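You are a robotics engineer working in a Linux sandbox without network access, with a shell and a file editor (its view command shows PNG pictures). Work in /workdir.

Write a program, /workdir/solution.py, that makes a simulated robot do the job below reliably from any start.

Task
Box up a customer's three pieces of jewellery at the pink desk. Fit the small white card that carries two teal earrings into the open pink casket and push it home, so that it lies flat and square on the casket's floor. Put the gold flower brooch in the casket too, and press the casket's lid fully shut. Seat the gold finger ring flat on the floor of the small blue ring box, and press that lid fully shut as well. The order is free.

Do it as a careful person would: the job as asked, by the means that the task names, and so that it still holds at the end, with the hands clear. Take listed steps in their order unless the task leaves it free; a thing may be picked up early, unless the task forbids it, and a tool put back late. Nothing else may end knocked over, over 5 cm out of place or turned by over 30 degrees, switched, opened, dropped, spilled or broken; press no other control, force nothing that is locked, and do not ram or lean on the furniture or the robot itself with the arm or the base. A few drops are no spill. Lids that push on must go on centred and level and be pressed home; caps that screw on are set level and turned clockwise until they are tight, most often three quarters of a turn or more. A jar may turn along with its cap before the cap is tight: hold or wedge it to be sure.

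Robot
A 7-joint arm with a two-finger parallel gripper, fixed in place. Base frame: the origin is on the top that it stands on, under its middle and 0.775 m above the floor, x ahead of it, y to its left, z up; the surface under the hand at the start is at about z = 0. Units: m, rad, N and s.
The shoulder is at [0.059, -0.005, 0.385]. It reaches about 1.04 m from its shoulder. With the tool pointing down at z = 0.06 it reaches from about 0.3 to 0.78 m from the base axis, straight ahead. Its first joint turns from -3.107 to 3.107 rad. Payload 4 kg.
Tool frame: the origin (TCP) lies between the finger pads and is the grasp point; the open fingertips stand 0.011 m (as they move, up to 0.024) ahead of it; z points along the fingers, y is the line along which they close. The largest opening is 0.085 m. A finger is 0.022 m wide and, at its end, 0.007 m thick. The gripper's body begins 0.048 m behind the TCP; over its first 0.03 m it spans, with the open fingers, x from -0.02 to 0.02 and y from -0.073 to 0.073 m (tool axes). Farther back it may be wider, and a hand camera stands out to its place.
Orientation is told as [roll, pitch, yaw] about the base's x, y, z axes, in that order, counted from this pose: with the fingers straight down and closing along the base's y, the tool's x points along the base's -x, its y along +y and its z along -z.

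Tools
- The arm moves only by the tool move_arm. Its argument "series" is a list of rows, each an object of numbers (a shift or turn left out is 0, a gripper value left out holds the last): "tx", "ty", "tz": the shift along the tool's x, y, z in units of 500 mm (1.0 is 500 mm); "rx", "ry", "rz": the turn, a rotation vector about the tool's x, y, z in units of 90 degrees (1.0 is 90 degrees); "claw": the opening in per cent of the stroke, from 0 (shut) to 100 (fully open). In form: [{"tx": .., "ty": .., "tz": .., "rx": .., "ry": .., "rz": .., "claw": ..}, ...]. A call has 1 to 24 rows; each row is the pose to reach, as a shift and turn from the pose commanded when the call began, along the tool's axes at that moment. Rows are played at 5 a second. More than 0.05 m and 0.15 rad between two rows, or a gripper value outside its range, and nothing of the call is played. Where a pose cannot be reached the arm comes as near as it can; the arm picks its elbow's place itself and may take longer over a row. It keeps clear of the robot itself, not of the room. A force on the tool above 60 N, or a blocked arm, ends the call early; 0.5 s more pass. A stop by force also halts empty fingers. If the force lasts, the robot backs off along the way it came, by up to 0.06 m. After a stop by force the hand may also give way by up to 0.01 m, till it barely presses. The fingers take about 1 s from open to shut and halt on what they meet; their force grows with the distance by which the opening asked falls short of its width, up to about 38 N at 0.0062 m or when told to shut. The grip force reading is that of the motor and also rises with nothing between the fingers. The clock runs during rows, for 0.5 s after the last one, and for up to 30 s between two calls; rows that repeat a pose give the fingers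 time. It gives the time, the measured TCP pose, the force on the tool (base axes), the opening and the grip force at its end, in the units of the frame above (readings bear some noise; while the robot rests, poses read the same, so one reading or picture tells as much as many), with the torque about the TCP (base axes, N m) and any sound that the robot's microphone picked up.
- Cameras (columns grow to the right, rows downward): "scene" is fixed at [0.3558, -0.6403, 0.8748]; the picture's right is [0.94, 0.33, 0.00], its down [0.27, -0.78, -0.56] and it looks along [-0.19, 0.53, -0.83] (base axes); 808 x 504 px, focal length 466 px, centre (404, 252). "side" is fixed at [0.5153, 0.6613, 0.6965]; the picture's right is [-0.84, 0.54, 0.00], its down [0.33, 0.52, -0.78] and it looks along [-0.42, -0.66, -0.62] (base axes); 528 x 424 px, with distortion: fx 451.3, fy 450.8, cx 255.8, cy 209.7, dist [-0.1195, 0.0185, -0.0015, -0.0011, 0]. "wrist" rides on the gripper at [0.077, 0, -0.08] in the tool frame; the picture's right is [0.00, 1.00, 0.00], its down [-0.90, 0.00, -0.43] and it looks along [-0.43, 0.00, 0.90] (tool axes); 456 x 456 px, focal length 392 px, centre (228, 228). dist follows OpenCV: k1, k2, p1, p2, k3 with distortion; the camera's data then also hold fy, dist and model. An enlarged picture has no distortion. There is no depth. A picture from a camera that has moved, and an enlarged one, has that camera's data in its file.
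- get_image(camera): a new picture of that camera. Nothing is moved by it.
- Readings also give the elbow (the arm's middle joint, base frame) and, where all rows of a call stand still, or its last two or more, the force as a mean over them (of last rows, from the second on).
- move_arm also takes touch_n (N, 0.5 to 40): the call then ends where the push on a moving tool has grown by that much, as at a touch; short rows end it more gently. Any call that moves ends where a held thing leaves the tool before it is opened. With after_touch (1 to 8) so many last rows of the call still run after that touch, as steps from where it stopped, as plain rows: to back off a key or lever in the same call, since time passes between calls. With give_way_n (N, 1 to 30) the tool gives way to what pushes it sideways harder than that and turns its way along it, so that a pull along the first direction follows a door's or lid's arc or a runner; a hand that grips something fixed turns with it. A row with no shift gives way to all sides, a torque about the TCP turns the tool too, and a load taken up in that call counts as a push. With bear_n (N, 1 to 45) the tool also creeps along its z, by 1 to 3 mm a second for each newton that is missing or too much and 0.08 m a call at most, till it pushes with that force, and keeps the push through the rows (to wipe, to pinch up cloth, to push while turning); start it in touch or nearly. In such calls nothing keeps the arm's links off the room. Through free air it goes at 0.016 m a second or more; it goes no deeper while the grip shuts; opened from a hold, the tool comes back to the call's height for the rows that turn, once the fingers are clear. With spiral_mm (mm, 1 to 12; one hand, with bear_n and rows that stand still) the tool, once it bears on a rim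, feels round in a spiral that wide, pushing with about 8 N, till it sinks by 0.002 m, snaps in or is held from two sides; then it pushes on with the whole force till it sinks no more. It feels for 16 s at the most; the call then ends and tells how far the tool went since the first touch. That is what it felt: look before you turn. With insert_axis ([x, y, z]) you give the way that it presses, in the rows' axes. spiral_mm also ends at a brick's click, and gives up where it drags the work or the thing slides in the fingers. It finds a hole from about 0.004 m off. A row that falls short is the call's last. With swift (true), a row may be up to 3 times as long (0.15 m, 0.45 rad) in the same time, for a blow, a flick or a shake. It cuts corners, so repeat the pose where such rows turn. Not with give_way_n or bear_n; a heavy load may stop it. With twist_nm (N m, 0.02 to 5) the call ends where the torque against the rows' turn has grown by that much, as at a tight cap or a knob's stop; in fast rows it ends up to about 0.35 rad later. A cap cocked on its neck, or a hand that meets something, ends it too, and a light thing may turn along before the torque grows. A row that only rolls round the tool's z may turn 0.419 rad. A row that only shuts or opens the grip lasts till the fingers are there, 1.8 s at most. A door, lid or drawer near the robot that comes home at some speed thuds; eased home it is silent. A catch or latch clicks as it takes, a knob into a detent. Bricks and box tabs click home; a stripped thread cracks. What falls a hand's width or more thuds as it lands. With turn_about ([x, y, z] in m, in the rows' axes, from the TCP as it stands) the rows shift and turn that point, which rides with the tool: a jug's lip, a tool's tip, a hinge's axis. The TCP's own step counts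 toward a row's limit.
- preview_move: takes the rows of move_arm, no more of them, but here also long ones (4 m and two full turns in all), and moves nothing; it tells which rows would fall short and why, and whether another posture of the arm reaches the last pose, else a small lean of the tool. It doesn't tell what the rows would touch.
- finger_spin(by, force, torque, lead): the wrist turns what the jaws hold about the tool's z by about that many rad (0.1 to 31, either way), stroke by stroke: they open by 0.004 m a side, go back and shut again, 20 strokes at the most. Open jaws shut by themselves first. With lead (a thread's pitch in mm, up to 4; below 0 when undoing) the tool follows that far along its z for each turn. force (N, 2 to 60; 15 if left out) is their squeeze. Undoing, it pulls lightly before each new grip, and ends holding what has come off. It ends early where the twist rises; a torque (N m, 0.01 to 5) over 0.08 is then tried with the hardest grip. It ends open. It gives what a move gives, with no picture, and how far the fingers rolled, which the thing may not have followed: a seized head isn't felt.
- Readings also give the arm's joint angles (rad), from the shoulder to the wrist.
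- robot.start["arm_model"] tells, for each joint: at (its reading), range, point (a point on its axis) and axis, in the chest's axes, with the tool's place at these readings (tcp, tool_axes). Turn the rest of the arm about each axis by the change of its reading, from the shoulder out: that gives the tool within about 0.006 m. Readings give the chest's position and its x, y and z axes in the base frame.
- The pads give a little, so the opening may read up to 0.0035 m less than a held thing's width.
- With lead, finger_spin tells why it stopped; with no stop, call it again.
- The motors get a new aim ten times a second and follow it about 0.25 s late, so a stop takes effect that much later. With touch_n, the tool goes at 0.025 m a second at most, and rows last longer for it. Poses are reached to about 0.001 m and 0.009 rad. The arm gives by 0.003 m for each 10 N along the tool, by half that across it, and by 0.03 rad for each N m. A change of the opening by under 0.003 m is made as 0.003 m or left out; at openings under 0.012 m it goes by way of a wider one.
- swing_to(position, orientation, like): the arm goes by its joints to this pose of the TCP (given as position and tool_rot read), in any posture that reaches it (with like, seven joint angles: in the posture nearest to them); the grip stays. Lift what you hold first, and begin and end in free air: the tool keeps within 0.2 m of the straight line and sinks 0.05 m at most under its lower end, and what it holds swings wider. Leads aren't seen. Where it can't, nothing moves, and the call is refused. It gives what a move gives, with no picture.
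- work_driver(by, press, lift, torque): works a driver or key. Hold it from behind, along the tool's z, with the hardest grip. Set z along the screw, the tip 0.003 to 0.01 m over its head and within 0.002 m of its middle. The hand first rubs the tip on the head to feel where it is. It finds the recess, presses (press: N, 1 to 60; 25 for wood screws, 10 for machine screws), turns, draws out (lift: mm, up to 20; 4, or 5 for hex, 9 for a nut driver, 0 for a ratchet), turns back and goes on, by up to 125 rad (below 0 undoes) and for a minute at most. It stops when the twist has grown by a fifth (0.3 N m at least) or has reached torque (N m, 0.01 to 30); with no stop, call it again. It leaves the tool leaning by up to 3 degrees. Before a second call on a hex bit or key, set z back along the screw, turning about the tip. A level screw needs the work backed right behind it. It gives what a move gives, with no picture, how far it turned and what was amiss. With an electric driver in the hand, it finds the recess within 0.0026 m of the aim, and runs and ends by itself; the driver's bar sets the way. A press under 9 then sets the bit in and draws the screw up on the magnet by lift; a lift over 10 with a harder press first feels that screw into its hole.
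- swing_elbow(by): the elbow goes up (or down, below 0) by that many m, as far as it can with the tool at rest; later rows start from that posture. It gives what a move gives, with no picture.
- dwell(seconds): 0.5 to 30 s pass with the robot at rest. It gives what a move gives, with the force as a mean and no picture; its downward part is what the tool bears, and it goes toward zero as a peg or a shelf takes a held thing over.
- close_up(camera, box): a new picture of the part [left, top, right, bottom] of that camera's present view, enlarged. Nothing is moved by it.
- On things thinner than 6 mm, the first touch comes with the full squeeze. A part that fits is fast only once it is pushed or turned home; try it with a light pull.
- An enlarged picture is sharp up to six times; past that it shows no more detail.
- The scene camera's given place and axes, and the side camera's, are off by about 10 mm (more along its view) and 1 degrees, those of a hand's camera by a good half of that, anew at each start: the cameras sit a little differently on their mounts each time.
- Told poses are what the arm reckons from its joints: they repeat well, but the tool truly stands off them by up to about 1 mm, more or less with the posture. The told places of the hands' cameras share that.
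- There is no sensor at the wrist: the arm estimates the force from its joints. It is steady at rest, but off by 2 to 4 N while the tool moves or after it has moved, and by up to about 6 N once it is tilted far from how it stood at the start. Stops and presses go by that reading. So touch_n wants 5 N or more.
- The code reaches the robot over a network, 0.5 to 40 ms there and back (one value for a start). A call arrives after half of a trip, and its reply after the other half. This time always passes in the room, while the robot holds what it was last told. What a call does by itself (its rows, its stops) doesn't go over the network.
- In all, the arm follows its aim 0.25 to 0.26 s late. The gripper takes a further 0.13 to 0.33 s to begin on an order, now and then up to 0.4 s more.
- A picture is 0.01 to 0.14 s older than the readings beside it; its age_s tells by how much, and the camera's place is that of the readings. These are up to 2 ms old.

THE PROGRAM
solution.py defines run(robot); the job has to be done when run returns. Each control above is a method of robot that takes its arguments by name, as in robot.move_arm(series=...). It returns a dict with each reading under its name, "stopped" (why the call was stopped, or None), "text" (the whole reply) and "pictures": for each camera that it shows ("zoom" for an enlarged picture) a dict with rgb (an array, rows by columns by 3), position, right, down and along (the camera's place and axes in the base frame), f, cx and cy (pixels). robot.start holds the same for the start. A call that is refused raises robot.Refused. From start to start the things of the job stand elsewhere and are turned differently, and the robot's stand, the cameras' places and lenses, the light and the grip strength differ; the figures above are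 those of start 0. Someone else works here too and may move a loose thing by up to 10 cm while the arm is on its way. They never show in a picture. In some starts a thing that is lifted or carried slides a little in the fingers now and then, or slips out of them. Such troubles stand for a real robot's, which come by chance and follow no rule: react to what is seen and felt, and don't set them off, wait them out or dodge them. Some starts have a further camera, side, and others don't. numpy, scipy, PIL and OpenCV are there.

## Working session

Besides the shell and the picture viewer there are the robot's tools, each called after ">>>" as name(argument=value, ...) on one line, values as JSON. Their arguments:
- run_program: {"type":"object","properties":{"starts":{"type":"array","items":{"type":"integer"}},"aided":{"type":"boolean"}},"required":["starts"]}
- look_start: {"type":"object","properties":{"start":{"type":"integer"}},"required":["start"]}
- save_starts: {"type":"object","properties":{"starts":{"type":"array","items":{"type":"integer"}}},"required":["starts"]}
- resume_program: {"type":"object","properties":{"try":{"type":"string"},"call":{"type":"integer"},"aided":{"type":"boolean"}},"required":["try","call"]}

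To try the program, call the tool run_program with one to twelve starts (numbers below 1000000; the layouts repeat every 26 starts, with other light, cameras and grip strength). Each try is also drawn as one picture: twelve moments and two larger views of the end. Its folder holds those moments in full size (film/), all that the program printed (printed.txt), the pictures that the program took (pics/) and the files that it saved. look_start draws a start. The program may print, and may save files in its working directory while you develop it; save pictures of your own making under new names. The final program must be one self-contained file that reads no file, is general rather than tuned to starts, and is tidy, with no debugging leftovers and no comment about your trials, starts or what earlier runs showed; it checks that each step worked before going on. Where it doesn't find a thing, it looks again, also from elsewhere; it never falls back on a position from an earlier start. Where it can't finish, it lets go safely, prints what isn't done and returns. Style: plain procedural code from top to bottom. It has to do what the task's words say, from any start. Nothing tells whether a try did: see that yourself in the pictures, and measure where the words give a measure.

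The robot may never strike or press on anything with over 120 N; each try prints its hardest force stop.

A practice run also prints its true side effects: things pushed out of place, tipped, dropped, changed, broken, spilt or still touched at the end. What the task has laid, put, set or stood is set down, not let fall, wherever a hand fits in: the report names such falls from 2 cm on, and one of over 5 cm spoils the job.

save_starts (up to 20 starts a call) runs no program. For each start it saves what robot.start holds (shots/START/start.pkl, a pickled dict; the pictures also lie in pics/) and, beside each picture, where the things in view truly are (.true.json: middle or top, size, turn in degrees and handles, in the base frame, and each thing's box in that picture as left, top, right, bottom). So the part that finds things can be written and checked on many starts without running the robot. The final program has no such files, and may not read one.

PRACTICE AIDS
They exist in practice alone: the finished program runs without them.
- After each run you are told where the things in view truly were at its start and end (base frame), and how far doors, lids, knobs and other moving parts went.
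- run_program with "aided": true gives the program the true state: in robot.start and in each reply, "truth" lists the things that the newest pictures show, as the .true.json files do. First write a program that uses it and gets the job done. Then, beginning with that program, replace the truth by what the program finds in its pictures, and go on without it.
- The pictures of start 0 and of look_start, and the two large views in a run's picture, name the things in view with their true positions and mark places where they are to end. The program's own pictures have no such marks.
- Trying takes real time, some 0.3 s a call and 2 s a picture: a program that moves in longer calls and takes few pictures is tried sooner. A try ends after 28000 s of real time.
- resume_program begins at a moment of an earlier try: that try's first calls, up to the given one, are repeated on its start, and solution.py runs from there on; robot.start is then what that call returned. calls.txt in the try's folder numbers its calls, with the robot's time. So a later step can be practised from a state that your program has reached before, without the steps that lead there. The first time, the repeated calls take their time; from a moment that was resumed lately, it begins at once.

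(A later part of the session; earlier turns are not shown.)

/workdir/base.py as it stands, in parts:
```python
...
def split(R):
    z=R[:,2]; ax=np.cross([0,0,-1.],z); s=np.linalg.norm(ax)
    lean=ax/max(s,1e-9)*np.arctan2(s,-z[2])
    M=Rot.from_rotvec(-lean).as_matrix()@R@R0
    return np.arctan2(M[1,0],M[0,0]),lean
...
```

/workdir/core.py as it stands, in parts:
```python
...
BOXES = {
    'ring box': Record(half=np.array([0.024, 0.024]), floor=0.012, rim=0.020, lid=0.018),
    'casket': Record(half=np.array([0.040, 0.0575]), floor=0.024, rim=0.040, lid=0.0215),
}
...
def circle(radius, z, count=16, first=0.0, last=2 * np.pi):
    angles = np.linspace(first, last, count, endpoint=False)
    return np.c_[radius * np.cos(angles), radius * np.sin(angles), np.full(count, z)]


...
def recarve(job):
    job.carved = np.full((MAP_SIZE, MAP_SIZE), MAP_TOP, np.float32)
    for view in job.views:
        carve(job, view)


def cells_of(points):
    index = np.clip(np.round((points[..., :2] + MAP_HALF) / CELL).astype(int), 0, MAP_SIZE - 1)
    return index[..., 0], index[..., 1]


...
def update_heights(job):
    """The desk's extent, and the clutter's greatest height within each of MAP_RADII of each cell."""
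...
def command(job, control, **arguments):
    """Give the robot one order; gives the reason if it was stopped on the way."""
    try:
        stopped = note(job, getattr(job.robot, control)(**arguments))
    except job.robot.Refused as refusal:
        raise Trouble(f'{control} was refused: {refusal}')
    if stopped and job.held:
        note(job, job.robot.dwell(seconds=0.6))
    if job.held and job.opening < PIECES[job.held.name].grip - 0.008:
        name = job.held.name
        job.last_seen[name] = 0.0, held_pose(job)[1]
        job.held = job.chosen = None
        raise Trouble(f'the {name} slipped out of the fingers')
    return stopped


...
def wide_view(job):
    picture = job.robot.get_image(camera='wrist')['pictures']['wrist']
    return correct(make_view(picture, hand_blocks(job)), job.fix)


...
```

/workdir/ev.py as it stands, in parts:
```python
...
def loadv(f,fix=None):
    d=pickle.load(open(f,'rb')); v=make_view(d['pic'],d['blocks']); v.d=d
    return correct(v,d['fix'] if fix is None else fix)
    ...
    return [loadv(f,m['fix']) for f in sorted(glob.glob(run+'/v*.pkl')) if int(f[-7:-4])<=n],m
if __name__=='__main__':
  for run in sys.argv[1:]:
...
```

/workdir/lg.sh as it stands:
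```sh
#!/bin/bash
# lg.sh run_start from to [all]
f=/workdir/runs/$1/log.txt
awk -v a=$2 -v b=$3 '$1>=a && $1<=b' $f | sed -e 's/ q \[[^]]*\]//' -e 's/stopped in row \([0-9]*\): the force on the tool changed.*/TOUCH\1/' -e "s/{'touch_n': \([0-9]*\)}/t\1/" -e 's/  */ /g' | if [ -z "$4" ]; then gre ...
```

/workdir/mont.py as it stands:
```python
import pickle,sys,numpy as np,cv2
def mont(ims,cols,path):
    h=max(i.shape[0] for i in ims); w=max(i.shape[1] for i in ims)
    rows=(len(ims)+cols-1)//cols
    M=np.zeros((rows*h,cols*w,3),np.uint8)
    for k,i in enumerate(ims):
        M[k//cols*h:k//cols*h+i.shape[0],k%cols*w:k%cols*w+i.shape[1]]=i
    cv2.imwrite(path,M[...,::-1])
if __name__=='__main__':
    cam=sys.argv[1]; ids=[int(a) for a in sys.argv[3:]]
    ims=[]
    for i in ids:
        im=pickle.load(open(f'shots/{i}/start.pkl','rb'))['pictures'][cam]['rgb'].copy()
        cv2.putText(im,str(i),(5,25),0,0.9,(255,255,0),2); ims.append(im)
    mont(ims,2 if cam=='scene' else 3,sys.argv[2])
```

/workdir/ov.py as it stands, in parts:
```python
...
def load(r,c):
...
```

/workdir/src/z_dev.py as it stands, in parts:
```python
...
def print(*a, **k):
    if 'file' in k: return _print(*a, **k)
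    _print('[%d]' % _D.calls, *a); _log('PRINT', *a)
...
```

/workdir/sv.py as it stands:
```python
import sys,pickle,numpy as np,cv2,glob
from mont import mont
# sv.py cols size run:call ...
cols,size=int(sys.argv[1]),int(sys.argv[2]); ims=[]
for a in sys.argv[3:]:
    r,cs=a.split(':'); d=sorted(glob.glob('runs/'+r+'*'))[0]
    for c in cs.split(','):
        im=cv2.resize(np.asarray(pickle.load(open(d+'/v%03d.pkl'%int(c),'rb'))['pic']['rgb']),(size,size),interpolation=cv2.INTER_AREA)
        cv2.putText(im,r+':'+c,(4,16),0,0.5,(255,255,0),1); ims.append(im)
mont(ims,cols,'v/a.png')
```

>>> run_program(starts=[0,8,9,11,12,13,15,16], aided=true)

```text
start 0: the program ran to its end; ended at 325 s after 215 calls; force stops 0; side effects: none; picture: runs/015_start0/film.png
truly, at the start (base frame, m): drop earring card middle [0.207, -0.37, 0.005], turned 5.0 degrees; pink trinket casket top [0.283, -0.099, 0.024], turned -45.0 degrees; flower brooch middle [0.211, 0.271, 0.005], turned 106.0 degrees; pink trinket casket lid middle [0.327, -0.055, 0.078], turned to 100.0 degrees (shut 0.0, open 100.0); finger ring middle [0.306, -0.464, 0.003], turned -99.0 degrees; blue ring box top [0.403, -0.191, 0.012], turned -135.0 degrees; blue ring box lid middle [0.431, -0.219, 0.043], turned to 100.0 degrees (shut 0.0, open 100.0); owl picture tile middle [0.509, -0.306, 0.14], turned -138.0 degrees; rose picture tile middle [0.586, -0.229, 0.14], turned -127.0 degrees; cash register seven key middle [0.53, -0.403, 0.155], slid to -0.0 (shut 0.0, open 0.003); church picture tile middle [0.431, -0.384, 0.14], turned -133.0 degrees; cash register four key middle [0.5, -0.433, 0.142], slid to -0.0 (shut 0.0, open 0.003); cash register eight key middle [0.559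, -0.433, 0.155], slid to -0.0 (shut 0.0, open 0.003); lace box lid middle [0.492, -0.306, 0.082], turned -133.0 degrees; cash register five key middle [0.529, -0.462, 0.142], slid to -0.0 (shut 0.0, open 0.003); cash register one key middle [0.47, -0.463, 0.129], slid to -0.0 (shut 0.0, open 0.003)
truly, at the end (base frame, m): drop earring card middle [0.291, -0.108, 0.029], turned -45.0 degrees; pink trinket casket top [0.283, -0.099, 0.024], turned -45.0 degrees; flower brooch middle [0.259, -0.074, 0.029], turned 37.0 degrees; pink trinket casket lid middle [0.283, -0.099, 0.057], turned to -0.0 degrees (shut 0.0, open 100.0); finger ring middle [0.404, -0.192, 0.015], turned -75.0 degrees; blue ring box top [0.403, -0.192, 0.012], turned -135.0 degrees; blue ring box lid middle [0.402, -0.192, 0.033], turned to -0.0 degrees (shut 0.0, open 100.0); trinket casket middle [0.283, -0.099, 0.02], turned -45.0 degrees; card terminal ok key middle [0.389, -0.031, 0.02], slid to -0.0 (shut 0.0, open 0.003); ring box middle [0.403, -0.192, 0.01], turned -135.0 degrees; card terminal middle [0.442, -0.046, 0.021], turned -127.0 degrees; marker cap middle [0.497, 0.114, 0.164], turned -135.0 degrees; owl picture tile middle [0.509, -0.306, 0.14], turned -138.0 degrees; size marker middle [0.411, 0.05, 0.009], turned -85.0 degrees; hand gel cap middle [0.569, -0.11, 0.097], turned -135.0 degrees; size marker middle [0.455, 0.026, 0.009], turned -115.0 degrees
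truly, parts that move: pink trinket casket lid turns from 0 (shut) to 100 (open) degrees: 100 at the start, -0 to 100 on the way, -0 at the end; blue ring box lid turns from 0 (shut) to 100 (open) degrees: 100 at the start, -0 to 100 on the way, -0 at the end; cash register seven key slides from 0 (shut) to 3 (open) mm: -0 at the start, -0 to -0 on the way, -0 at the end; cash register four key slides from 0 (shut) to 3 (open) mm: -0 at the start, -0 to -0 on the way, -0 at the end; cash register eight key slides from 0 (shut) to 3 (open) mm: -0 at the start, -0 to -0 on the way, -0 at the end; cash register five key slides from 0 (shut) to 3 (open) mm: -0 at the start, -0 to -0 on the way, -0 at the end; cash register one key slides from 0 (shut) to 3 (open) mm: -0 at the start, -0 to -0 on the way, -0 at the end; card terminal ok key slides from 0 (shut) to 3 (open) mm: -0 at the start, -0 to -0 on the way, -0 at the end
[66] pack: the fingers closed to 0 mm, which is not the ring
[133] pack: the brooch slipped out of the fingers
[215] All three pieces are packed and both lids are shut.

start 8: the program ran to its end; ended at 300 s after 192 calls; force stops 0; side effects: none; picture: runs/015_start8/film.png
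truly, at the start (base frame, m): drop earring card middle [0.306, -0.458, 0.005], turned 167.0 degrees; pink trinket casket top [0.283, -0.099, 0.024], turned -45.0 degrees; flower brooch middle [0.229, 0.034, 0.005], turned -40.0 degrees; pink trinket casket lid middle [0.327, -0.055, 0.078], turned to 100.0 degrees (shut 0.0, open 100.0); finger ring middle [0.221, -0.221, 0.003], turned -56.0 degrees; blue ring box top [0.403, -0.191, 0.012], turned -135.0 degrees; blue ring box lid middle [0.431, -0.219, 0.043], turned to 100.0 degrees (shut 0.0, open 100.0); church picture tile middle [0.431, -0.384, 0.14], turned -133.0 degrees; cash register four key middle [0.5, -0.433, 0.142], slid to -0.0 (shut 0.0, open 0.003); cash register one key middle [0.47, -0.463, 0.129], slid to -0.0 (shut 0.0, open 0.003); cash register seven key middle [0.53, -0.403, 0.155], slid to -0.0 (shut 0.0, open 0.003); owl picture tile middle [0.509, -0.306, 0.14], turned -138.0 degrees; cash register five key middle [0.529, -0.462, 0.142], slid to -0.0 (shut 0.0, open 0.003); cash register two key middle [0.5, -0.492, 0.129], slid to -0.0 (shut 0.0, open 0.003); cash register eight key middle [0.559, -0.433, 0.155], slid to -0.0 (shut 0.0, open 0.003); lace box lid middle [0.492, -0.306, 0.082], turned -133.0 degrees
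truly, at the end (base frame, m): drop earring card middle [0.291, -0.107, 0.029], turned -45.0 degrees; pink trinket casket top [0.283, -0.099, 0.024], turned -45.0 degrees; flower brooch middle [0.26, -0.074, 0.029], turned -158.0 degrees; pink trinket casket lid middle [0.283, -0.099, 0.057], turned to -0.0 degrees (shut 0.0, open 100.0); finger ring middle [0.407, -0.192, 0.015], turned 45.0 degrees; blue ring box top [0.404, -0.19, 0.012], turned -135.0 degrees; blue ring box lid middle [0.403, -0.19, 0.033], turned to -0.0 degrees (shut 0.0, open 100.0); trinket casket middle [0.283, -0.099, 0.02], turned -45.0 degrees; card terminal ok key middle [0.389, -0.031, 0.02], slid to -0.0 (shut 0.0, open 0.003); ring box middle [0.404, -0.19, 0.01], turned -135.0 degrees; card terminal middle [0.442, -0.046, 0.021], turned -127.0 degrees; marker cap middle [0.497, 0.114, 0.164], turned -135.0 degrees; owl picture tile middle [0.509, -0.306, 0.14], turned -138.0 degrees; size marker middle [0.411, 0.05, 0.009], turned -85.0 degrees; hand gel cap middle [0.569, -0.11, 0.097], turned -135.0 degrees; size marker middle [0.455, 0.026, 0.009], turned -115.0 degrees
truly, parts that move: pink trinket casket lid turns from 0 (shut) to 100 (open) degrees: 100 at the start, -0 to 100 on the way, -0 at the end; blue ring box lid turns from 0 (shut) to 100 (open) degrees: 100 at the start, -0 to 100 on the way, -0 at the end; cash register four key slides from 0 (shut) to 3 (open) mm: -0 at the start, -0 to -0 on the way, -0 at the end; cash register one key slides from 0 (shut) to 3 (open) mm: -0 at the start, -0 to -0 on the way, -0 at the end; cash register seven key slides from 0 (shut) to 3 (open) mm: -0 at the start, -0 to -0 on the way, -0 at the end; cash register five key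 slides from 0 (shut) to 3 (open) mm: -0 at the start, -0 to -0 on the way, -0 at the end; cash register two key slides from 0 (shut) to 3 (open) mm: -0 at the start, -0 to -0 on the way, -0 at the end; cash register eight key slides from 0 (shut) to 3 (open) mm: -0 at the start, -0 to -0 on the way, -0 at the end
[63] pack: the ring slipped out of the fingers
[192] All three pieces are packed and both lids are shut.

start 9: the program ran to its end; ended at 309 s after 202 calls; force stops 0; side effects: none; picture: runs/015_start9/film.png
truly, at the start (base frame, m): drop earring card middle [0.149, -0.3, 0.005], turned -163.0 degrees; pink trinket casket top [0.283, -0.099, 0.024], turned -45.0 degrees; flower brooch middle [0.356, 0.088, 0.005], turned -61.0 degrees; pink trinket casket lid middle [0.327, -0.055, 0.078], turned to 100.0 degrees (shut 0.0, open 100.0); finger ring middle [0.335, -0.467, 0.003], turned 56.0 degrees; blue ring box top [0.403, -0.191, 0.012], turned -135.0 degrees; blue ring box lid middle [0.431, -0.219, 0.043], turned to 100.0 degrees (shut 0.0, open 100.0); marker cap middle [0.497, 0.114, 0.164], turned -135.0 degrees; pompom pen middle [0.508, 0.153, 0.103], turned -135.0 degrees; wire bead necklace middle [0.643, -0.03, 0.163], turned 155.0 degrees; pencil middle [0.527, 0.124, 0.079], turned -135.0 degrees; marker pen middle [0.497, 0.114, 0.087], turned -135.0 degrees; wire bead necklace middle [0.709, -0.006, 0.181], turned 65.0 degrees; wire bead necklace middle [0.7, -0.026, 0.181], turned 65.0 degrees; pen pot middle [0.506, 0.134, 0.055], turned -135.0 degrees; wire bead necklace middle [0.676, -0.077, 0.172], turned -115.0 degrees
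truly, at the end (base frame, m): drop earring card middle [0.29, -0.106, 0.029], turned 135.0 degrees; pink trinket casket top [0.282, -0.097, 0.024], turned -45.0 degrees; flower brooch middle [0.255, -0.075, 0.029], turned -107.0 degrees; pink trinket casket lid middle [0.281, -0.098, 0.057], turned to -0.0 degrees (shut 0.0, open 100.0); blue ring box top [0.402, -0.192, 0.012], turned -135.0 degrees; blue ring box lid middle [0.401, -0.192, 0.033], turned to -0.0 degrees (shut 0.0, open 100.0); trinket casket middle [0.282, -0.097, 0.02], turned -45.0 degrees; card terminal ok key middle [0.389, -0.031, 0.02], slid to -0.0 (shut 0.0, open 0.003); ring box middle [0.402, -0.192, 0.01], turned -135.0 degrees; card terminal middle [0.442, -0.046, 0.021], turned -127.0 degrees; marker cap middle [0.497, 0.114, 0.164], turned -135.0 degrees; owl picture tile middle [0.512, -0.303, 0.14], turned -138.0 degrees; size marker middle [0.411, 0.05, 0.009], turned -85.0 degrees; hand gel cap middle [0.569, -0.11, 0.097], turned -135.0 degrees; size marker middle [0.455, 0.026, 0.009], turned -115.0 degrees; church picture tile middle [0.435, -0.38, 0.14], turned -133.0 degrees
truly, parts that move: pink trinket casket lid turns from 0 (shut) to 100 (open) degrees: 100 at the start, -0 to 100 on the way, -0 at the end; blue ring box lid turns from 0 (shut) to 100 (open) degrees: 100 at the start, -0 to 100 on the way, -0 at the end; card terminal ok key slides from 0 (shut) to 3 (open) mm: -0 at the start, -0 to -0 on the way, -0 at the end; cash register seven key slides from 0 (shut) to 3 (open) mm: -0 at the start, -0 to -0 on the way, -0 at the end; cash register four key slides from 0 (shut) to 3 (open) mm: -0 at the start, -0 to -0 on the way, -0 at the end; cash register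 eight key slides from 0 (shut) to 3 (open) mm: -0 at the start, -0 to -0 on the way, -0 at the end; cash register one key slides from 0 (shut) to 3 (open) mm: -0 at the start, -0 to -0 on the way, -0 at the end; cash register two key slides from 0 (shut) to 3 (open) mm: -0 at the start, -0 to -0 on the way, -0 at the end
[77] pack: the fingers closed to 0 mm, which is not the ring
[202] All three pieces are packed and both lids are shut.

start 11: the program ran to its end; ended at 272 s after 170 calls; force stops 0; side effects: none; picture: runs/015_start11/film.png
truly, at the start (base frame, m): drop earring card middle [0.281, -0.347, 0.005], turned 52.0 degrees; pink trinket casket top [0.283, -0.099, 0.024], turned -45.0 degrees; flower brooch middle [0.271, 0.291, 0.005], turned -82.0 degrees; pink trinket casket lid middle [0.327, -0.055, 0.078], turned to 100.0 degrees (shut 0.0, open 100.0); finger ring middle [0.187, -0.218, 0.003], turned -121.0 degrees; blue ring box top [0.403, -0.191, 0.012], turned -135.0 degrees; blue ring box lid middle [0.431, -0.219, 0.043], turned to 100.0 degrees (shut 0.0, open 100.0); church picture tile middle [0.431, -0.384, 0.14], turned -133.0 degrees; cash register one key middle [0.47, -0.463, 0.129], slid to -0.0 (shut 0.0, open 0.003); cash register four key middle [0.5, -0.433, 0.142], slid to -0.0 (shut 0.0, open 0.003); owl picture tile middle [0.509, -0.306, 0.14], turned -138.0 degrees; cash register seven key middle [0.53, -0.403, 0.155], slid to -0.0 (shut 0.0, open 0.003); cash register two key middle [0.5, -0.492, 0.129], slid to -0.0 (shut 0.0, open 0.003); cash register five key middle [0.529, -0.462, 0.142], slid to -0.0 (shut 0.0, open 0.003); lace box lid middle [0.492, -0.306, 0.082], turned -133.0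 degrees; cash register eight key middle [0.559, -0.433, 0.155], slid to -0.0 (shut 0.0, open 0.003)
truly, at the end (base frame, m): drop earring card middle [0.29, -0.109, 0.029], turned 136.0 degrees; pink trinket casket top [0.283, -0.099, 0.024], turned -45.0 degrees; flower brooch middle [0.26, -0.076, 0.029], turned 24.0 degrees; pink trinket casket lid middle [0.283, -0.099, 0.057], turned to -0.0 degrees (shut 0.0, open 100.0); finger ring middle [0.406, -0.195, 0.015], turned -14.0 degrees; blue ring box top [0.403, -0.191, 0.012], turned -135.0 degrees; blue ring box lid middle [0.403, -0.19, 0.033], turned to -0.0 degrees (shut 0.0, open 100.0); trinket casket middle [0.283, -0.099, 0.02], turned -45.0 degrees; card terminal ok key middle [0.389, -0.031, 0.02], slid to -0.0 (shut 0.0, open 0.003); ring box middle [0.403, -0.191, 0.01], turned -135.0 degrees; card terminal middle [0.442, -0.046, 0.021], turned -127.0 degrees; marker cap middle [0.497, 0.114, 0.164], turned -135.0 degrees; owl picture tile middle [0.509, -0.306, 0.14], turned -138.0 degrees; size marker middle [0.411, 0.05, 0.009], turned -85.0 degrees; hand gel cap middle [0.569, -0.11, 0.097], turned -135.0 degrees; size marker middle [0.455, 0.026, 0.009], turned -115.0 degrees
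truly, parts that move: pink trinket casket lid turns from 0 (shut) to 100 (open) degrees: 100 at the start, -0 to 100 on the way, -0 at the end; blue ring box lid turns from 0 (shut) to 100 (open) degrees: 100 at the start, -0 to 100 on the way, -0 at the end; cash register one key slides from 0 (shut) to 3 (open) mm: -0 at the start, -0 to -0 on the way, -0 at the end; cash register four key slides from 0 (shut) to 3 (open) mm: -0 at the start, -0 to -0 on the way, -0 at the end; cash register seven key slides from 0 (shut) to 3 (open) mm: -0 at the start, -0 to -0 on the way, -0 at the end; cash register two key slides from 0 (shut) to 3 (open) mm: -0 at the start, -0 to -0 on the way, -0 at the end; cash register five key slides from 0 (shut) to 3 (open) mm: -0 at the start, -0 to -0 on the way, -0 at the end; cash register eight key slides from 0 (shut) to 3 (open) mm: -0 at the start, -0 to -0 on the way, -0 at the end
[170] All three pieces are packed and both lids are shut.

start 12: the program ran to its end; ended at 292 s after 194 calls; force stops 0; side effects: none; picture: runs/015_start12/film.png
truly, at the start (base frame, m): drop earring card middle [0.248, -0.257, 0.005], turned -175.0 degrees; pink trinket casket top [0.283, -0.099, 0.024], turned -45.0 degrees; flower brooch middle [0.152, 0.151, 0.005], turned -36.0 degrees; pink trinket casket lid middle [0.327, -0.055, 0.078], turned to 100.0 degrees (shut 0.0, open 100.0); finger ring middle [0.175, -0.233, 0.003], turned -131.0 degrees; blue ring box top [0.403, -0.191, 0.012], turned -135.0 degrees; blue ring box lid middle [0.431, -0.219, 0.043], turned to 100.0 degrees (shut 0.0, open 100.0); rose picture tile middle [0.586, -0.229, 0.14], turned -127.0 degrees; hand gel cap middle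 [0.569, -0.11, 0.097], turned -135.0 degrees; wire bead necklace middle [0.667, -0.097, 0.163], turned -115.0 degrees; wire bead necklace middle [0.676, -0.077, 0.172], turned -115.0 degrees; wire bead necklace middle [0.643, -0.03, 0.163], turned 155.0 degrees; owl picture tile middle [0.509, -0.306, 0.14], turned -138.0 degrees; hand gel bottle middle [0.569, -0.11, 0.05], turned -135.0 degrees; wire bead necklace middle [0.7, -0.026, 0.181], turned 65.0 degrees; swan ornament middle [0.655, -0.186, 0.099], turned -135.0 degrees
truly, at the end (base frame, m): drop earring card middle [0.29, -0.108, 0.029], turned 135.0 degrees; pink trinket casket top [0.283, -0.099, 0.024], turned -45.0 degrees; flower brooch middle [0.257, -0.075, 0.029], turned -151.0 degrees; pink trinket casket lid middle [0.283, -0.099, 0.057], turned to -0.0 degrees (shut 0.0, open 100.0); finger ring middle [0.405, -0.192, 0.015], turned 165.0 degrees; blue ring box top [0.403, -0.19, 0.012], turned -135.0 degrees; blue ring box lid middle [0.403, -0.19, 0.033], turned to -0.0 degrees (shut 0.0, open 100.0); trinket casket middle [0.283, -0.099, 0.02], turned -45.0 degrees; card terminal ok key middle [0.389, -0.031, 0.02], slid to -0.0 (shut 0.0, open 0.003); ring box middle [0.403, -0.19, 0.01], turned -135.0 degrees; card terminal middle [0.442, -0.046, 0.021], turned -127.0 degrees; marker cap middle [0.497, 0.114, 0.164], turned -135.0 degrees; owl picture tile middle [0.509, -0.306, 0.14], turned -138.0 degrees; hand gel cap middle [0.569, -0.11, 0.097], turned -135.0 degrees; size marker middle [0.411, 0.05, 0.009], turned -85.0 degrees; church picture tile middle [0.431, -0.384, 0.14], turned -133.0 degrees
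truly, parts that move: pink trinket casket lid turns from 0 (shut) to 100 (open) degrees: 100 at the start, -0 to 100 on the way, -0 at the end; blue ring box lid turns from 0 (shut) to 100 (open) degrees: 100 at the start, -0 to 100 on the way, -0 at the end; card terminal ok key slides from 0 (shut) to 3 (open) mm: -0 at the start, -0 to -0 on the way, -0 at the end; cash register seven key slides from 0 (shut) to 3 (open) mm: -0 at the start, -0 to -0 on the way, -0 at the end; cash register four key slides from 0 (shut) to 3 (open) mm: -0 at the start, -0 to -0 on the way, -0 at the end; cash register eight key slides from 0 (shut) to 3 (open) mm: -0 at the start, -0 to -0 on the way, -0 at the end; cash register two key slides from 0 (shut) to 3 (open) mm: -0 at the start, -0 to -0 on the way, -0 at the end; cash register five key slides from 0 (shut) to 3 (open) mm: -0 at the start, -0 to -0 on the way, -0 at the end
[58] pack: the fingers closed to 0 mm, which is not the ring
[194] All three pieces are packed and both lids are shut.

start 13: the program ran to its end; ended at 293 s after 204 calls; force stops 0; side effects: none; picture: runs/015_start13/film.png
truly, at the start (base frame, m): drop earring card middle [0.326, -0.309, 0.005], turned 139.0 degrees; pink trinket casket top [0.283, -0.099, 0.024], turned -45.0 degrees; flower brooch middle [0.177, -0.025, 0.005], turned -177.0 degrees; pink trinket casket lid middle [0.327, -0.055, 0.078], turned to 100.0 degrees (shut 0.0, open 100.0); finger ring middle [0.156, -0.223, 0.003], turned 115.0 degrees; blue ring box top [0.403, -0.191, 0.012], turned -135.0 degrees; blue ring box lid middle [0.431, -0.219, 0.043], turned to 100.0 degrees (shut 0.0, open 100.0); marker cap middle [0.497, 0.114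, 0.164], turned -135.0 degrees; pompom pen middle [0.508, 0.153, 0.103], turned -135.0 degrees; marker pen middle [0.497, 0.114, 0.087], turned -135.0 degrees; pencil middle [0.527, 0.124, 0.079], turned -135.0 degrees; pen pot middle [0.506, 0.134, 0.055], turned -135.0 degrees; lattice basket middle [0.424, 0.194, 0.061], turned -135.0 degrees; nail varnish middle [0.425, 0.17, 0.04], turned -133.0 degrees; nail varnish middle [0.401, 0.146, 0.04], turned -135.0 degrees; nail varnish middle [0.449, 0.193, 0.04], turned -135.0 degrees
truly, at the end (base frame, m): drop earring card middle [0.289, -0.106, 0.029], turned 134.0 degrees; pink trinket casket top [0.281, -0.097, 0.024], turned -45.0 degrees; flower brooch middle [0.256, -0.074, 0.029], turned 98.0 degrees; pink trinket casket lid middle [0.281, -0.098, 0.057], turned to -0.0 degrees (shut 0.0, open 100.0); finger ring middle [0.404, -0.192, 0.015], turned -135.0 degrees; blue ring box top [0.403, -0.191, 0.012], turned -135.0 degrees; blue ring box lid middle [0.403, -0.191, 0.033], turned to -0.0 degrees (shut 0.0, open 100.0); trinket casket middle [0.281, -0.097, 0.02], turned -45.0 degrees; card terminal ok key middle [0.389, -0.031, 0.02], slid to -0.0 (shut 0.0, open 0.003); ring box middle [0.403, -0.191, 0.01], turned -135.0 degrees; card terminal middle [0.442, -0.046, 0.021], turned -127.0 degrees; marker cap middle [0.497, 0.114, 0.164], turned -135.0 degrees; owl picture tile middle [0.509, -0.306, 0.14], turned -138.0 degrees; size marker middle [0.411, 0.05, 0.009], turned -85.0 degrees; hand gel cap middle [0.569, -0.11, 0.097], turned -135.0 degrees; size marker middle [0.455, 0.026, 0.009], turned -115.0 degrees
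truly, parts that move: pink trinket casket lid turns from 0 (shut) to 100 (open) degrees: 100 at the start, -0 to 100 on the way, -0 at the end; blue ring box lid turns from 0 (shut) to 100 (open) degrees: 100 at the start, -0 to 100 on the way, -0 at the end; card terminal ok key slides from 0 (shut) to 3 (open) mm: -0 at the start, -0 to -0 on the way, -0 at the end; cash register seven key slides from 0 (shut) to 3 (open) mm: -0 at the start, -0 to -0 on the way, -0 at the end; cash register four key slides from 0 (shut) to 3 (open) mm: -0 at the start, -0 to -0 on the way, -0 at the end; cash register eight key slides from 0 (shut) to 3 (open) mm: -0 at the start, -0 to -0 on the way, -0 at the end; cash register one key slides from 0 (shut) to 3 (open) mm: -0 at the start, -0 to -0 on the way, -0 at the end; cash register two key slides from 0 (shut) to 3 (open) mm: -0 at the start, -0 to -0 on the way, -0 at the end
[109] pack: the fingers closed to 0 mm, which is not the brooch
[204] All three pieces are packed and both lids are shut.

start 15: the program ran to its end; ended at 270 s after 176 calls; force stops 0; side effects: none; picture: runs/015_start15/film.png
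truly, at the start (base frame, m): drop earring card middle [-0.001, -0.259, 0.005], turned 126.0 degrees; pink trinket casket top [0.13, -0.27, 0.024], turned -90.0 degrees; flower brooch middle [0.296, -0.197, 0.005], turned -148.0 degrees; pink trinket casket lid middle [0.193, -0.27, 0.078], turned to 100.0 degrees (shut 0.0, open 100.0); finger ring middle [0.155, -0.368, 0.003], turned 48.0 degrees; blue ring box top [0.15, -0.42, 0.012], turned 180.0 degrees; blue ring box lid middle [0.15, -0.46, 0.043], turned to 100.0 degrees (shut 0.0, open 100.0); church picture tile middle [0.033, -0.576, 0.14], turned -178.0 degrees; cash register one key middle [0.005, -0.66, 0.129], slid to -0.0 (shut 0.0, open 0.003); cash register four key middle [0.047, -0.66, 0.142], slid to -0.0 (shut 0.0, open 0.003); owl picture tile middle [0.143, -0.576, 0.14], turned 177.0 degrees; cash register seven key middle [0.089, -0.66, 0.155], slid to -0.0 (shut 0.0, open 0.003); lace box lid middle [0.132, -0.564, 0.082], turned -178.0 degrees; cash register two key middle [0.005, -0.701, 0.129], slid to -0.0 (shut 0.0, open 0.003); cash register five key middle [0.047, -0.701, 0.142], slid to -0.0 (shut 0.0, open 0.003); ring box middle [0.15, -0.42, 0.01], turned 180.0 degrees
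truly, at the end (base frame, m): drop earring card middle [0.129, -0.285, 0.029], turned 90.0 degrees; pink trinket casket top [0.13, -0.27, 0.024], turned -90.0 degrees; flower brooch middle [0.131, -0.234, 0.029], turned 157.0 degrees; pink trinket casket lid middle [0.13, -0.27, 0.057], turned to -0.0 degrees (shut 0.0, open 100.0); finger ring middle [0.15, -0.421, 0.015], turned 39.0 degrees; blue ring box top [0.15, -0.42, 0.012], turned 180.0 degrees; blue ring box lid middle [0.15, -0.42, 0.033], turned to -0.0 degrees (shut 0.0, open 100.0); trinket casket middle [0.13, -0.27, 0.02], turned -90.0 degrees; card terminal ok key middle [0.253, -0.297, 0.02], slid to -0.0 (shut 0.0, open 0.003); ring box middle [0.15, -0.42, 0.01], turned 180.0 degrees; card terminal middle [0.28, -0.345, 0.021], turned -172.0 degrees; marker cap middle [0.432, -0.271, 0.164], turned 180.0 degrees; size marker middle [0.326, -0.256, 0.009], turned -130.0 degrees; owl picture tile middle [0.143, -0.576, 0.14], turned 177.0 degrees; hand gel cap middle [0.324, -0.48, 0.097], turned 180.0 degrees; size marker middle [0.34, -0.303, 0.009], turned -160.0 degrees
truly, parts that move: pink trinket casket lid turns from 0 (shut) to 100 (open) degrees: 100 at the start, -0 to 100 on the way, -0 at the end; blue ring box lid turns from 0 (shut) to 100 (open) degrees: 100 at the start, -0 to 100 on the way, -0 at the end; cash register one key slides from 0 (shut) to 3 (open) mm: -0 at the start, -0 to -0 on the way, -0 at the end; cash register four key slides from 0 (shut) to 3 (open) mm: -0 at the start, -0 to -0 on the way, -0 at the end; cash register seven key slides from 0 (shut) to 3 (open) mm: -0 at the start, -0 to -0 on the way, -0 at the end; cash register two key slides from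 0 (shut) to 3 (open) mm: -0 at the start, -0 to -0 on the way, -0 at the end; cash register five key slides from 0 (shut) to 3 (open) mm: -0 at the start, -0 to -0 on the way, -0 at the end; cash register three key slides from 0 (shut) to 3 (open) mm: -0 at the start, -0 to -0 on the way, -0 at the end
[57] pack: the fingers met something over the ring
[176] All three pieces are packed and both lids are shut.

start 16: the program ran to its end; ended at 347 s after 230 calls; force stops 0; side effects: none; picture: runs/015_start16/film.png
truly, at the start (base frame, m): drop earring card middle [0.224, -0.378, 0.005], turned -30.0 degrees; pink trinket casket top [0.283, -0.099, 0.024], turned -45.0 degrees; flower brooch middle [0.254, 0.313, 0.005], turned 164.0 degrees; pink trinket casket lid middle [0.327, -0.055, 0.078], turned to 100.0 degrees (shut 0.0, open 100.0); finger ring middle [0.262, -0.442, 0.003], turned 42.0 degrees; blue ring box top [0.403, -0.191, 0.012], turned -135.0 degrees; blue ring box lid middle [0.431, -0.219, 0.043], turned to 100.0 degrees (shut 0.0, open 100.0); marker cap middle [0.497, 0.114, 0.164], turned -135.0 degrees; pompom pen middle [0.508, 0.153, 0.103], turned -135.0 degrees; pencil middle [0.527, 0.124, 0.079], turned -135.0 degrees; marker pen middle [0.497, 0.114, 0.087], turned -135.0 degrees; pen pot middle [0.506, 0.134, 0.055], turned -135.0 degrees; lattice basket middle [0.424, 0.194, 0.061], turned -135.0 degrees; nail varnish middle [0.473, 0.217, 0.04], turned -133.0 degrees; nail varnish middle [0.449, 0.193, 0.04], turned -135.0 degrees; nail varnish middle [0.448, 0.243, 0.04], turned -135.0 degrees
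truly, at the end (base frame, m): drop earring card middle [0.292, -0.107, 0.029], turned -45.0 degrees; pink trinket casket top [0.283, -0.099, 0.024], turned -45.0 degrees; flower brooch middle [0.259, -0.074, 0.029], turned 80.0 degrees; pink trinket casket lid middle [0.283, -0.099, 0.057], turned to -0.0 degrees (shut 0.0, open 100.0); finger ring middle [0.405, -0.192, 0.015], turned 45.0 degrees; blue ring box top [0.404, -0.19, 0.012], turned -135.0 degrees; blue ring box lid middle [0.404, -0.189, 0.033], turned to -0.0 degrees (shut 0.0, open 100.0); trinket casket middle [0.283, -0.099, 0.02], turned -45.0 degrees; card terminal ok key middle [0.389, -0.031, 0.02], slid to -0.0 (shut 0.0, open 0.003); ring box middle [0.404, -0.19, 0.01], turned -135.0 degrees; card terminal middle [0.442, -0.046, 0.021], turned -127.0 degrees; marker cap middle [0.497, 0.114, 0.164], turned -135.0 degrees; owl picture tile middle [0.51, -0.306, 0.14], turned -138.0 degrees; size marker middle [0.411, 0.05, 0.009], turned -85.0 degrees; hand gel cap middle [0.569, -0.11, 0.097], turned -135.0 degrees; size marker middle [0.455, 0.026, 0.009], turned -115.0 degrees
truly, parts that move: pink trinket casket lid turns from 0 (shut) to 100 (open) degrees: 100 at the start, -0 to 100 on the way, -0 at the end; blue ring box lid turns from 0 (shut) to 100 (open) degrees: 100 at the start, -0 to 100 on the way, -0 at the end; card terminal ok key slides from 0 (shut) to 3 (open) mm: -0 at the start, -0 to -0 on the way, -0 at the end; cash register seven key slides from 0 (shut) to 3 (open) mm: -0 at the start, -0 to -0 on the way, -0 at the end; cash register four key slides from 0 (shut) to 3 (open) mm: -0 at the start, -0 to -0 on the way, -0 at the end; cash register eight key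 slides from 0 (shut) to 3 (open) mm: -0 at the start, -0 to -0 on the way, -0 at the end; cash register one key slides from 0 (shut) to 3 (open) mm: -0 at the start, -0 to -0 on the way, -0 at the end; cash register two key slides from 0 (shut) to 3 (open) mm: -0 at the start, -0 to -0 on the way, -0 at the end
[61] pack: the fingers closed to 0 mm, which is not the ring
[127] pack: the brooch slipped out of the fingers
[181] pack: the card slipped out of the fingers
[230] All three pieces are packed and both lids are shut.
```

```bash
cd /workdir; cat > emp.py <<'EOF'
import re,sys,glob,numpy as np
for f in sorted(glob.glob('runs/%s*/log.txt'%sys.argv[1])):
    L=open(f).read().splitlines()
    for i,l in enumerate(L):
        m=re.search(r'PRINT pack: the fingers (closed to \d+ mm, which is not|met something over) the (\w+)',l)
        if m:
            pat=r'scan %s score (\S+) \[([^\]]*)\]'%m[2]
            g=lambda ls:[np.array(x[2].split(),float) for x in (re.search(pat,k) for k in ls) if x and float(x[1])>0.65]
            a=g(L[:i]); b=g(L[i:])
            print(f[5:-8],l.split()[0],m[1][:12],m[2],'moved',(1000*np.linalg.norm((a[-1]-b[0])[:2])).round(0) if b else None, re.sub(r'q \[.*','',L[i-2])[10:])
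EOF
python3 emp.py 015; ./lg.sh 015_start9 58 112 a | cut -c1-135; ./lg.sh 015_start15 48 60 a | cut -c1-135
```

```text
015_start0 66 closed to 0  ring moved 77.0     move 1  [ 0.3063 -0.4645  0.0255] w 0.0 F [ 0.1 -0.5 -0.7] 
015_start12 58 closed to 0  ring moved 48.0     move 1  [ 0.176  -0.2325  0.0262] w 0.0 F [-1.3  0.5  0.2] 
015_start13 109 closed to 0  brooch moved 62.0     move 1  [ 0.1795 -0.0224  0.0264] w 0.0 F [-0.6 -0.2  0.7] 
015_start15 57 met somethin ring moved 1.0     move 12 {'touch_n': 8} [ 0.1562 -0.3654  0.0408] w 0.0365 F [ 1.1 -2.5  2.6] 
015_start16 61 closed to 0  ring moved 52.0     move 1  [ 0.2619 -0.4406  0.0267] w 0.0 F [-0.1  1.  -0.9] 
015_start9 77 closed to 0  ring moved 90.0     move 1  [ 0.334  -0.4704  0.0287] w 0.0 F [-0.6 -0.9  0.7] 
 58 77.5 move 1 [ 0.2999 -0.4165 0.2647] w 0.0704 F [ 1.4 1.4 -1.9] 
 59 82.0 move 20 [0.3413 0.024 0.2655] w 0.0704 F [ 0.8 -0.7 -2.5] 
 60 82.7 move 1 [0.3424 0.031 0.2333] w 0.0704 F [-0.1 1.4 -0.9] 
 62 82.7 scan brooch score 0.87 [0.3566 0.0846 0. ] err [ 0.6 -3.4 -29. ] z0.005
 62 82.7 >> find card
 62 82.7 choose 0.00 own 0.00 crowd [0.] head -15 pitch 15 roll -0 r 0.268 az -99 tw 84
 63 91.0 move 14 [ 0.0929 -0.2843 0.2335] w 0.0704 F [ 1. 3. -0.2] 
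 64 91.7 move 1 [ 0.0933 -0.2856 0.2335] w 0.0704 F [-0.1 3.5 -0.7] 
 66 91.7 scan card score 1.07 [ 0.1454 -0.3013 5.0615] err [-3.6 -1.3 3. ] z0.005
 66 91.7 edges card crisp 0.95 moved [ 1.1 -1.8 -2.2] err [-2.5 -3.1 0.8] z0.005
 66 91.7 >> pick ring
 66 91.7 choose 9.43 own 2.16 crowd [1.15 1.2 ] head -60 pitch 10 roll -0 r 0.489 az -60 tw -0
 67 93.6 move 3 [ 0.0737 -0.2807 0.3098] w 0.0704 F [-0.2 1.5 -1.2] 
 68 97.1 move 11 [ 0.308 -0.4247 0.3095] w 0.0704 F [-1.2 1.1 -1.9] 
 69 101.1 move 14 [ 0.329 -0.4592 0.0908] w 0.0704 F [-0.5 1.2 -2.2] 
 70 102.4 move 1 [ 0.329 -0.4592 0.0908] w 0.0364 F [-0.5 1.1 -2.2] 
 71 102.4 scan ring score 1.77 [ 0.3342 -0.4694 0. ] err [ -0.8 -2.4 -146. ] z0.003
 72 103.2 move 1 [ 0.3286 -0.4604 0.0906] w 0.0364 F [-0.4 1.7 -2.8] 
 73 106.1 move 12 t8 [ 0.3328 -0.4699 0.0342] w 0.0364 F [-2.7 0.2 3.2] 
 74 108.8 move 14 t6 [ 0.3331 -0.4714 0.0275] w 0.0364 F [-0.9 0.1 0.2] TOUCH11
 75 109.5 move 1 [ 0.3326 -0.4715 0.0291] w 0.036 F [-3.1 -0.9 -0.2] 
 76 110.8 move 1 [ 0.334 -0.4704 0.0287] w 0.0 F [-0.6 -0.9 0.7] 
 77 112.3 move 1 [ 0.3341 -0.4699 0.0281] w 0.036 F [-0.6 -0.1 -0.5] 
 77 112.3 PRINT pack: the fingers closed to 0 mm, which is not the ring
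 77 112.3 >> back_off
 78 113.8 move 5 t15 [ 0.3337 -0.4696 0.0484] w 0.036 F [ 1.3 0.7 -2.2] 
 79 116.3 move 5 t15 [ 0.3301 -0.4619 0.0967] w 0.036 F [-1. -1.2 -2.5] 
 79 116.3 >> find ring box
 79 116.3 choose 0.00 own 0.00 crowd [0.] head -30 pitch 15 roll -0 r 0.259 az -29 tw -1
 80 118.2 move 6 [ 0.3135 -0.4313 0.296 ] w 0.036 F [-1.3 1.1 -1. ] 
 81 120.5 move 9 [ 0.3446 -0.1596 0.2956] w 0.036 F [ 0.9 -0.7 -1.5] 
 82 121.4 move 2 [ 0.3555 -0.1663 0.2324] w 0.036 F [0.8 1.5 0.5] 
 84 121.4 scan ring box score 1.27 [ 0.4018 -0.193 5.4978] err [-1.2 -2. 0. ] z0.012
 84 121.4 edges ring box crisp 0.98 moved [ 0.2 -0.1 0.2] err [-1.1 -2.1 0.2] z0.012
 84 121.4 >> find ring
 84 121.4 choose 0.03 own 0.00 crowd [0.] head -30 pitch 15 roll -0 r 0.433 az -69 tw 39
 85 124.1 move 10 [ 0.2878 -0.4424 0.2329] w 0.036 F [ 1.2 1.3 -0.3] 
 87 124.1 scan ring score 0.12 [ 0.3242 -0.4834 0. ] err [ 15.2 -101.4 -159. ] z0.003
 87 124.1 choose 0.11 own 0.11 crowd [0.] head -30 pitch 15 roll -0 r 0.344 az -68 tw 38
 88 125.5 move 3 [ 0.2594 -0.3585 0.2328] w 0.036 F [ 0.2 1.1 -1.5] 
 90 125.5 scan ring score 1.76 [ 0.3073 -0.3836 0. ] err [ -1.7 -1.6 -159. ] z0.003
 90 125.5 >> pick ring
 90 125.5 choose 2.90 own 2.83 crowd [0. 0.] head 50 pitch 10 roll -0 r 0.475 az -63 tw 113
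 91 128.9 move 12 [ 0.2853 -0.4096 0.22 ] w 0.036 F [-0.2 1. -0.3] 
 92 131.2 move 9 [ 0.3008 -0.391 0.0902] w 0.036 F [-1.3 0.3 0.7] 
 93 131.2 scan ring score 1.74 [ 0.3089 -0.384 0. ] err [ -0.1 -2. -159. ] z0.003
 94 131.9 move 1 [ 0.3016 -0.3927 0.0913] w 0.036 F [-1.8 0.4 -0.4] 
 95 134.9 move 12 t8 [ 0.3091 -0.3845 0.0321] w 0.036 F [-1.6 2.1 -0.5] 
 96 137.7 move 12 t6 [ 0.3085 -0.3852 0.0242] w 0.036 F [-2.2 1.8 -0.4] TOUCH12
 97 138.4 move 1 [ 0.3091 -0.3831 0.0265] w 0.036 F [-1.8 1.5 -2.6] 
 98 139.7 move 1 [ 0.309 -0.3833 0.0265] w 0.0212 F [-1.1 1.4 -1.9] 
 99 141.6 move 7 [ 0.3025 -0.3925 0.0906] w 0.0212 F [ 1. 1.4 -3.6] 
 99 141.6 >> place ring
 99 141.6 choose 1.86 own 0.60 crowd [0. 0. 0.11] head -45 pitch 10 roll -0 r 0.341 az -27 tw -18
100 143.3 move 5 [ 0.2895 -0.4079 0.2111] w 0.0212 F [ 0.1 1.4 -1. ] 
101 147.8 move 19 [ 0.3849 -0.1764 0.2089] w 0.0212 F [ 0.8 -0.1 -1.9] 
102 149.7 move 7 [ 0.3983 -0.1896 0.1037] w 0.0212 F [-0.2 -0.4 -0.8] 
103 149.7 edges ring box crisp 0.98 moved [1. 0.2 0.1] err [-0.1 -1.9 0.3] z0.012
104 150.4 move 1 [ 0.3998 -0.19 0.104 ] w 0.0212 F [-0.7 -0.1 -1.6] 
105 151.1 move 1 [ 0.4028 -0.1931 0.1028] w 0.0212 F [-0.1 1.2 -0.6] 
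106 154.6 move 15 t7 [ 0.4031 -0.1928 0.0446] w 0.0212 F [0.2 0.6 0.7] 
107 157.3 move 12 t6 [ 0.4027 -0.193 0.0386] w 0.0212 F [0.7 1.6 2.4] TOUCH11
108 158.4 dwel 0 {'seconds': 0.6} [ 0.4029 -0.193 0.0387] w 0.0212 F [0.9 1.3 1.7] 
109 160.1 move 13 t8 [ 0.4027 -0.1935 0.0387] w 0.0212 F [0. 0.8 2.1] TOUCH6
110 161.2 dwel 0 {'seconds': 0.6} [ 0.4028 -0.1933 0.0387] w 0.0212 F [0. 0.7 2.1] 
111 162.5 move 1 [ 0.4028 -0.1933 0.0386] w 0.0252 F [0.2 1.2 0.9] 
112 164.8 move 9 [ 0.4032 -0.1931 0.1029] w 0.0252 F [-0.2 1.2 -1.3] 
112 164.8 >> lies_well ring
 48 67.3 move 12 [-0.0482 -0.232 0.2326] w 0.0703 F [ 1.5 0.6 -1.1] 
 50 67.3 scan card score 1.07 [-0.0014 -0.2582 3.7525] err [-0.4 0.8 -1. ] z0.005
 50 67.3 edges card crisp 0.97 moved [-0.8 -0.3 1. ] err [-1.2 0.6 0. ] z0.005
 50 67.3 >> pick ring
 50 67.3 choose 2.42 own 2.21 crowd [0. 0.01] head 250 pitch 5 roll -0 r 0.358 az -73 tw -37
 51 71.2 move 13 [ 0.1602 -0.3521 0.2194] w 0.0703 F [ 0.3 -2.8 0.7] 
 52 73.6 move 9 [ 0.1554 -0.3631 0.0906] w 0.0703 F [-1.2 -2.3 0.6] 
 53 75.1 move 1 [ 0.1558 -0.3632 0.0909] w 0.0365 F [-0.6 -2.5 0.1] 
 54 75.1 scan ring score 1.83 [ 0.155 -0.367 0. ] err [ -0. 1. -138.] z0.003
 55 75.9 move 1 [ 0.1563 -0.362 0.0907] w 0.0365 F [ 0.6 -1.6 -1.3] 
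 56 78.9 move 12 t8 [ 0.1562 -0.3654 0.0408] w 0.0365 F [ 1.1 -2.5 2.6] TOUCH12
 57 80.9 move 6 t8 [ 0.1564 -0.3657 0.0401] w 0.0365 F [-1. 0.1 2.2] TOUCH6
 57 80.9 PRINT pack: the fingers met something over the ring
 57 80.9 >> back_off
 58 82.5 move 5 t15 [ 0.1551 -0.3661 0.0595] w 0.0365 F [ 1.3 -2.4 -0.4] 
 59 85.0 move 5 t15 [ 0.1569 -0.3615 0.109 ] w 0.0365 F [-1.3 -3.5 -1.1] 
 59 85.0 >> find ring box
 59 85.0 choose 0.04 own 0.00 crowd [0.] head -75 pitch 15 roll -0 r 0.295 az -79 tw 4
 60 86.5 move 4 [ 0.1606 -0.3525 0.2204] w 0.0365 F [-1.2 -4.3 0.3] 
```

```bash
cd /workdir && cat > rb.py <<'EOF'
# rebuild the job state of a run at a call
from ev import *
from mont import mont
def rebuild(run,call):
    run='runs/'+run; fs=[f for f in sorted(glob.glob(run+'/v*.pkl')) if int(f[-7:-4])<=call]
    last=pickle.load(open(fs[-1],'rb')); V=[loadv(f,last['fix']) for f in fs]; V=[v for v in V if v.d['kind']=='get_image' and not v.d['held']]
    job=Record(views=V,poses={k:p for k,p in last['poses'].items() if k in BOXES},lids=last['lids'],tint=last['tint'],last_seen=dict(last['last_seen']),tcp=last['tcp'],tool=last['tool'],tried=[],held=None,opening=last['opening'])
    recarve(job); job.poses=dict(last['poses']); update_heights(job); return job
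def picture(job,label=''):
    im=cv2.applyColorMap((np.clip(job.heights[0]/0.36,0,1)*255).astype(np.uint8),cv2.COLORMAP_JET)[...,::-1].copy(); im[job.carved==0]=(255,200,220)
    e=cv2.morphologyEx(job.desk.astype(np.uint8),cv2.MORPH_GRADIENT,np.ones((2,2),np.uint8))>0; im[e]=255
    for n,p in job.poses.items(): cv2.circle(im,tuple(int(c) for c in cells_of(p)[::-1]),3,(0,0,0),-1)
    im=cv2.resize(im[::-1,::-1][:260,40:],None,fx=1.6,fy=1.6,interpolation=cv2.INTER_NEAREST); cv2.putText(im,label,(4,16),0,0.5,(255,255,255),1); return im
if __name__=='__main__':
    ims=[]
    for a in sys.argv[1:]:
        r,c=a.split(':')
        if not c: c=int([l for l in open('runs/'+r+'/log.txt') if '>> pick' in l][0].split()[0])
        ims.append(picture(rebuild(r,int(c)),a))
    mont(ims,3,'v/b.png')
EOF
python3 rb.py 015_start9: 015_start0: 015_start16: 015_start8: 015_start15: 010_start23:; python3 sv.py 4 380 015_start9:$(ls runs/015_start9/v0[56]*.pkl | sed 's/.*v0*\([0-9]*\).pkl/\1/' | head -3 | paste -sd,) 015_start15:54;  ./lg.sh 015_start9 36 58 | cut -c1-120
```

```text
 44 50.9 fix [-0.0066 0.0011 -0.001 -0.0016 -0.0004 0.0049]
 44 50.9 >> find ring box
 44 50.9 choose 0.00 own 0.00 crowd [0.] head -30 pitch 15 roll -0 r 0.260 az -29 tw -1
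 48 60.6 scan ring box score 1.26 [ 0.4014 -0.1927 5.4978] err [-1.6 -1.7 0. ] z0.012
 48 60.6 edges ring box crisp 0.98 moved [ 0.4 -0.2 0.2] err [-1.2 -2. 0.2] z0.012
 48 60.6 >> find casket
 48 60.6 choose 0.10 own 0.00 crowd [0.] head 255 pitch 15 roll -0 r 0.260 az 7 tw -112
 52 67.5 scan casket score 1.45 [ 0.2829 -0.0992 0.7854] err [-0.1 -0.2 0. ] z0.024
 52 67.5 edges casket crisp 0.82 moved [ 0.5 -1.9 0.1] err [ 0.4 -2.2 0.1] z0.024
 52 67.5 >> find ring
 52 67.5 choose 0.10 own 0.00 crowd [0.] head -60 pitch 15 roll -0 r 0.409 az -60 tw -0
 57 75.7 scan ring score 1.77 [ 0.333 -0.4686 0. ] err [ -2. -1.6 -146. ] z0.003
 57 75.7 >> find brooch
 57 75.7 choose 0.07 own 0.00 crowd [0.] head 75 pitch 15 roll -0 r 0.266 az -10 tw 85
```

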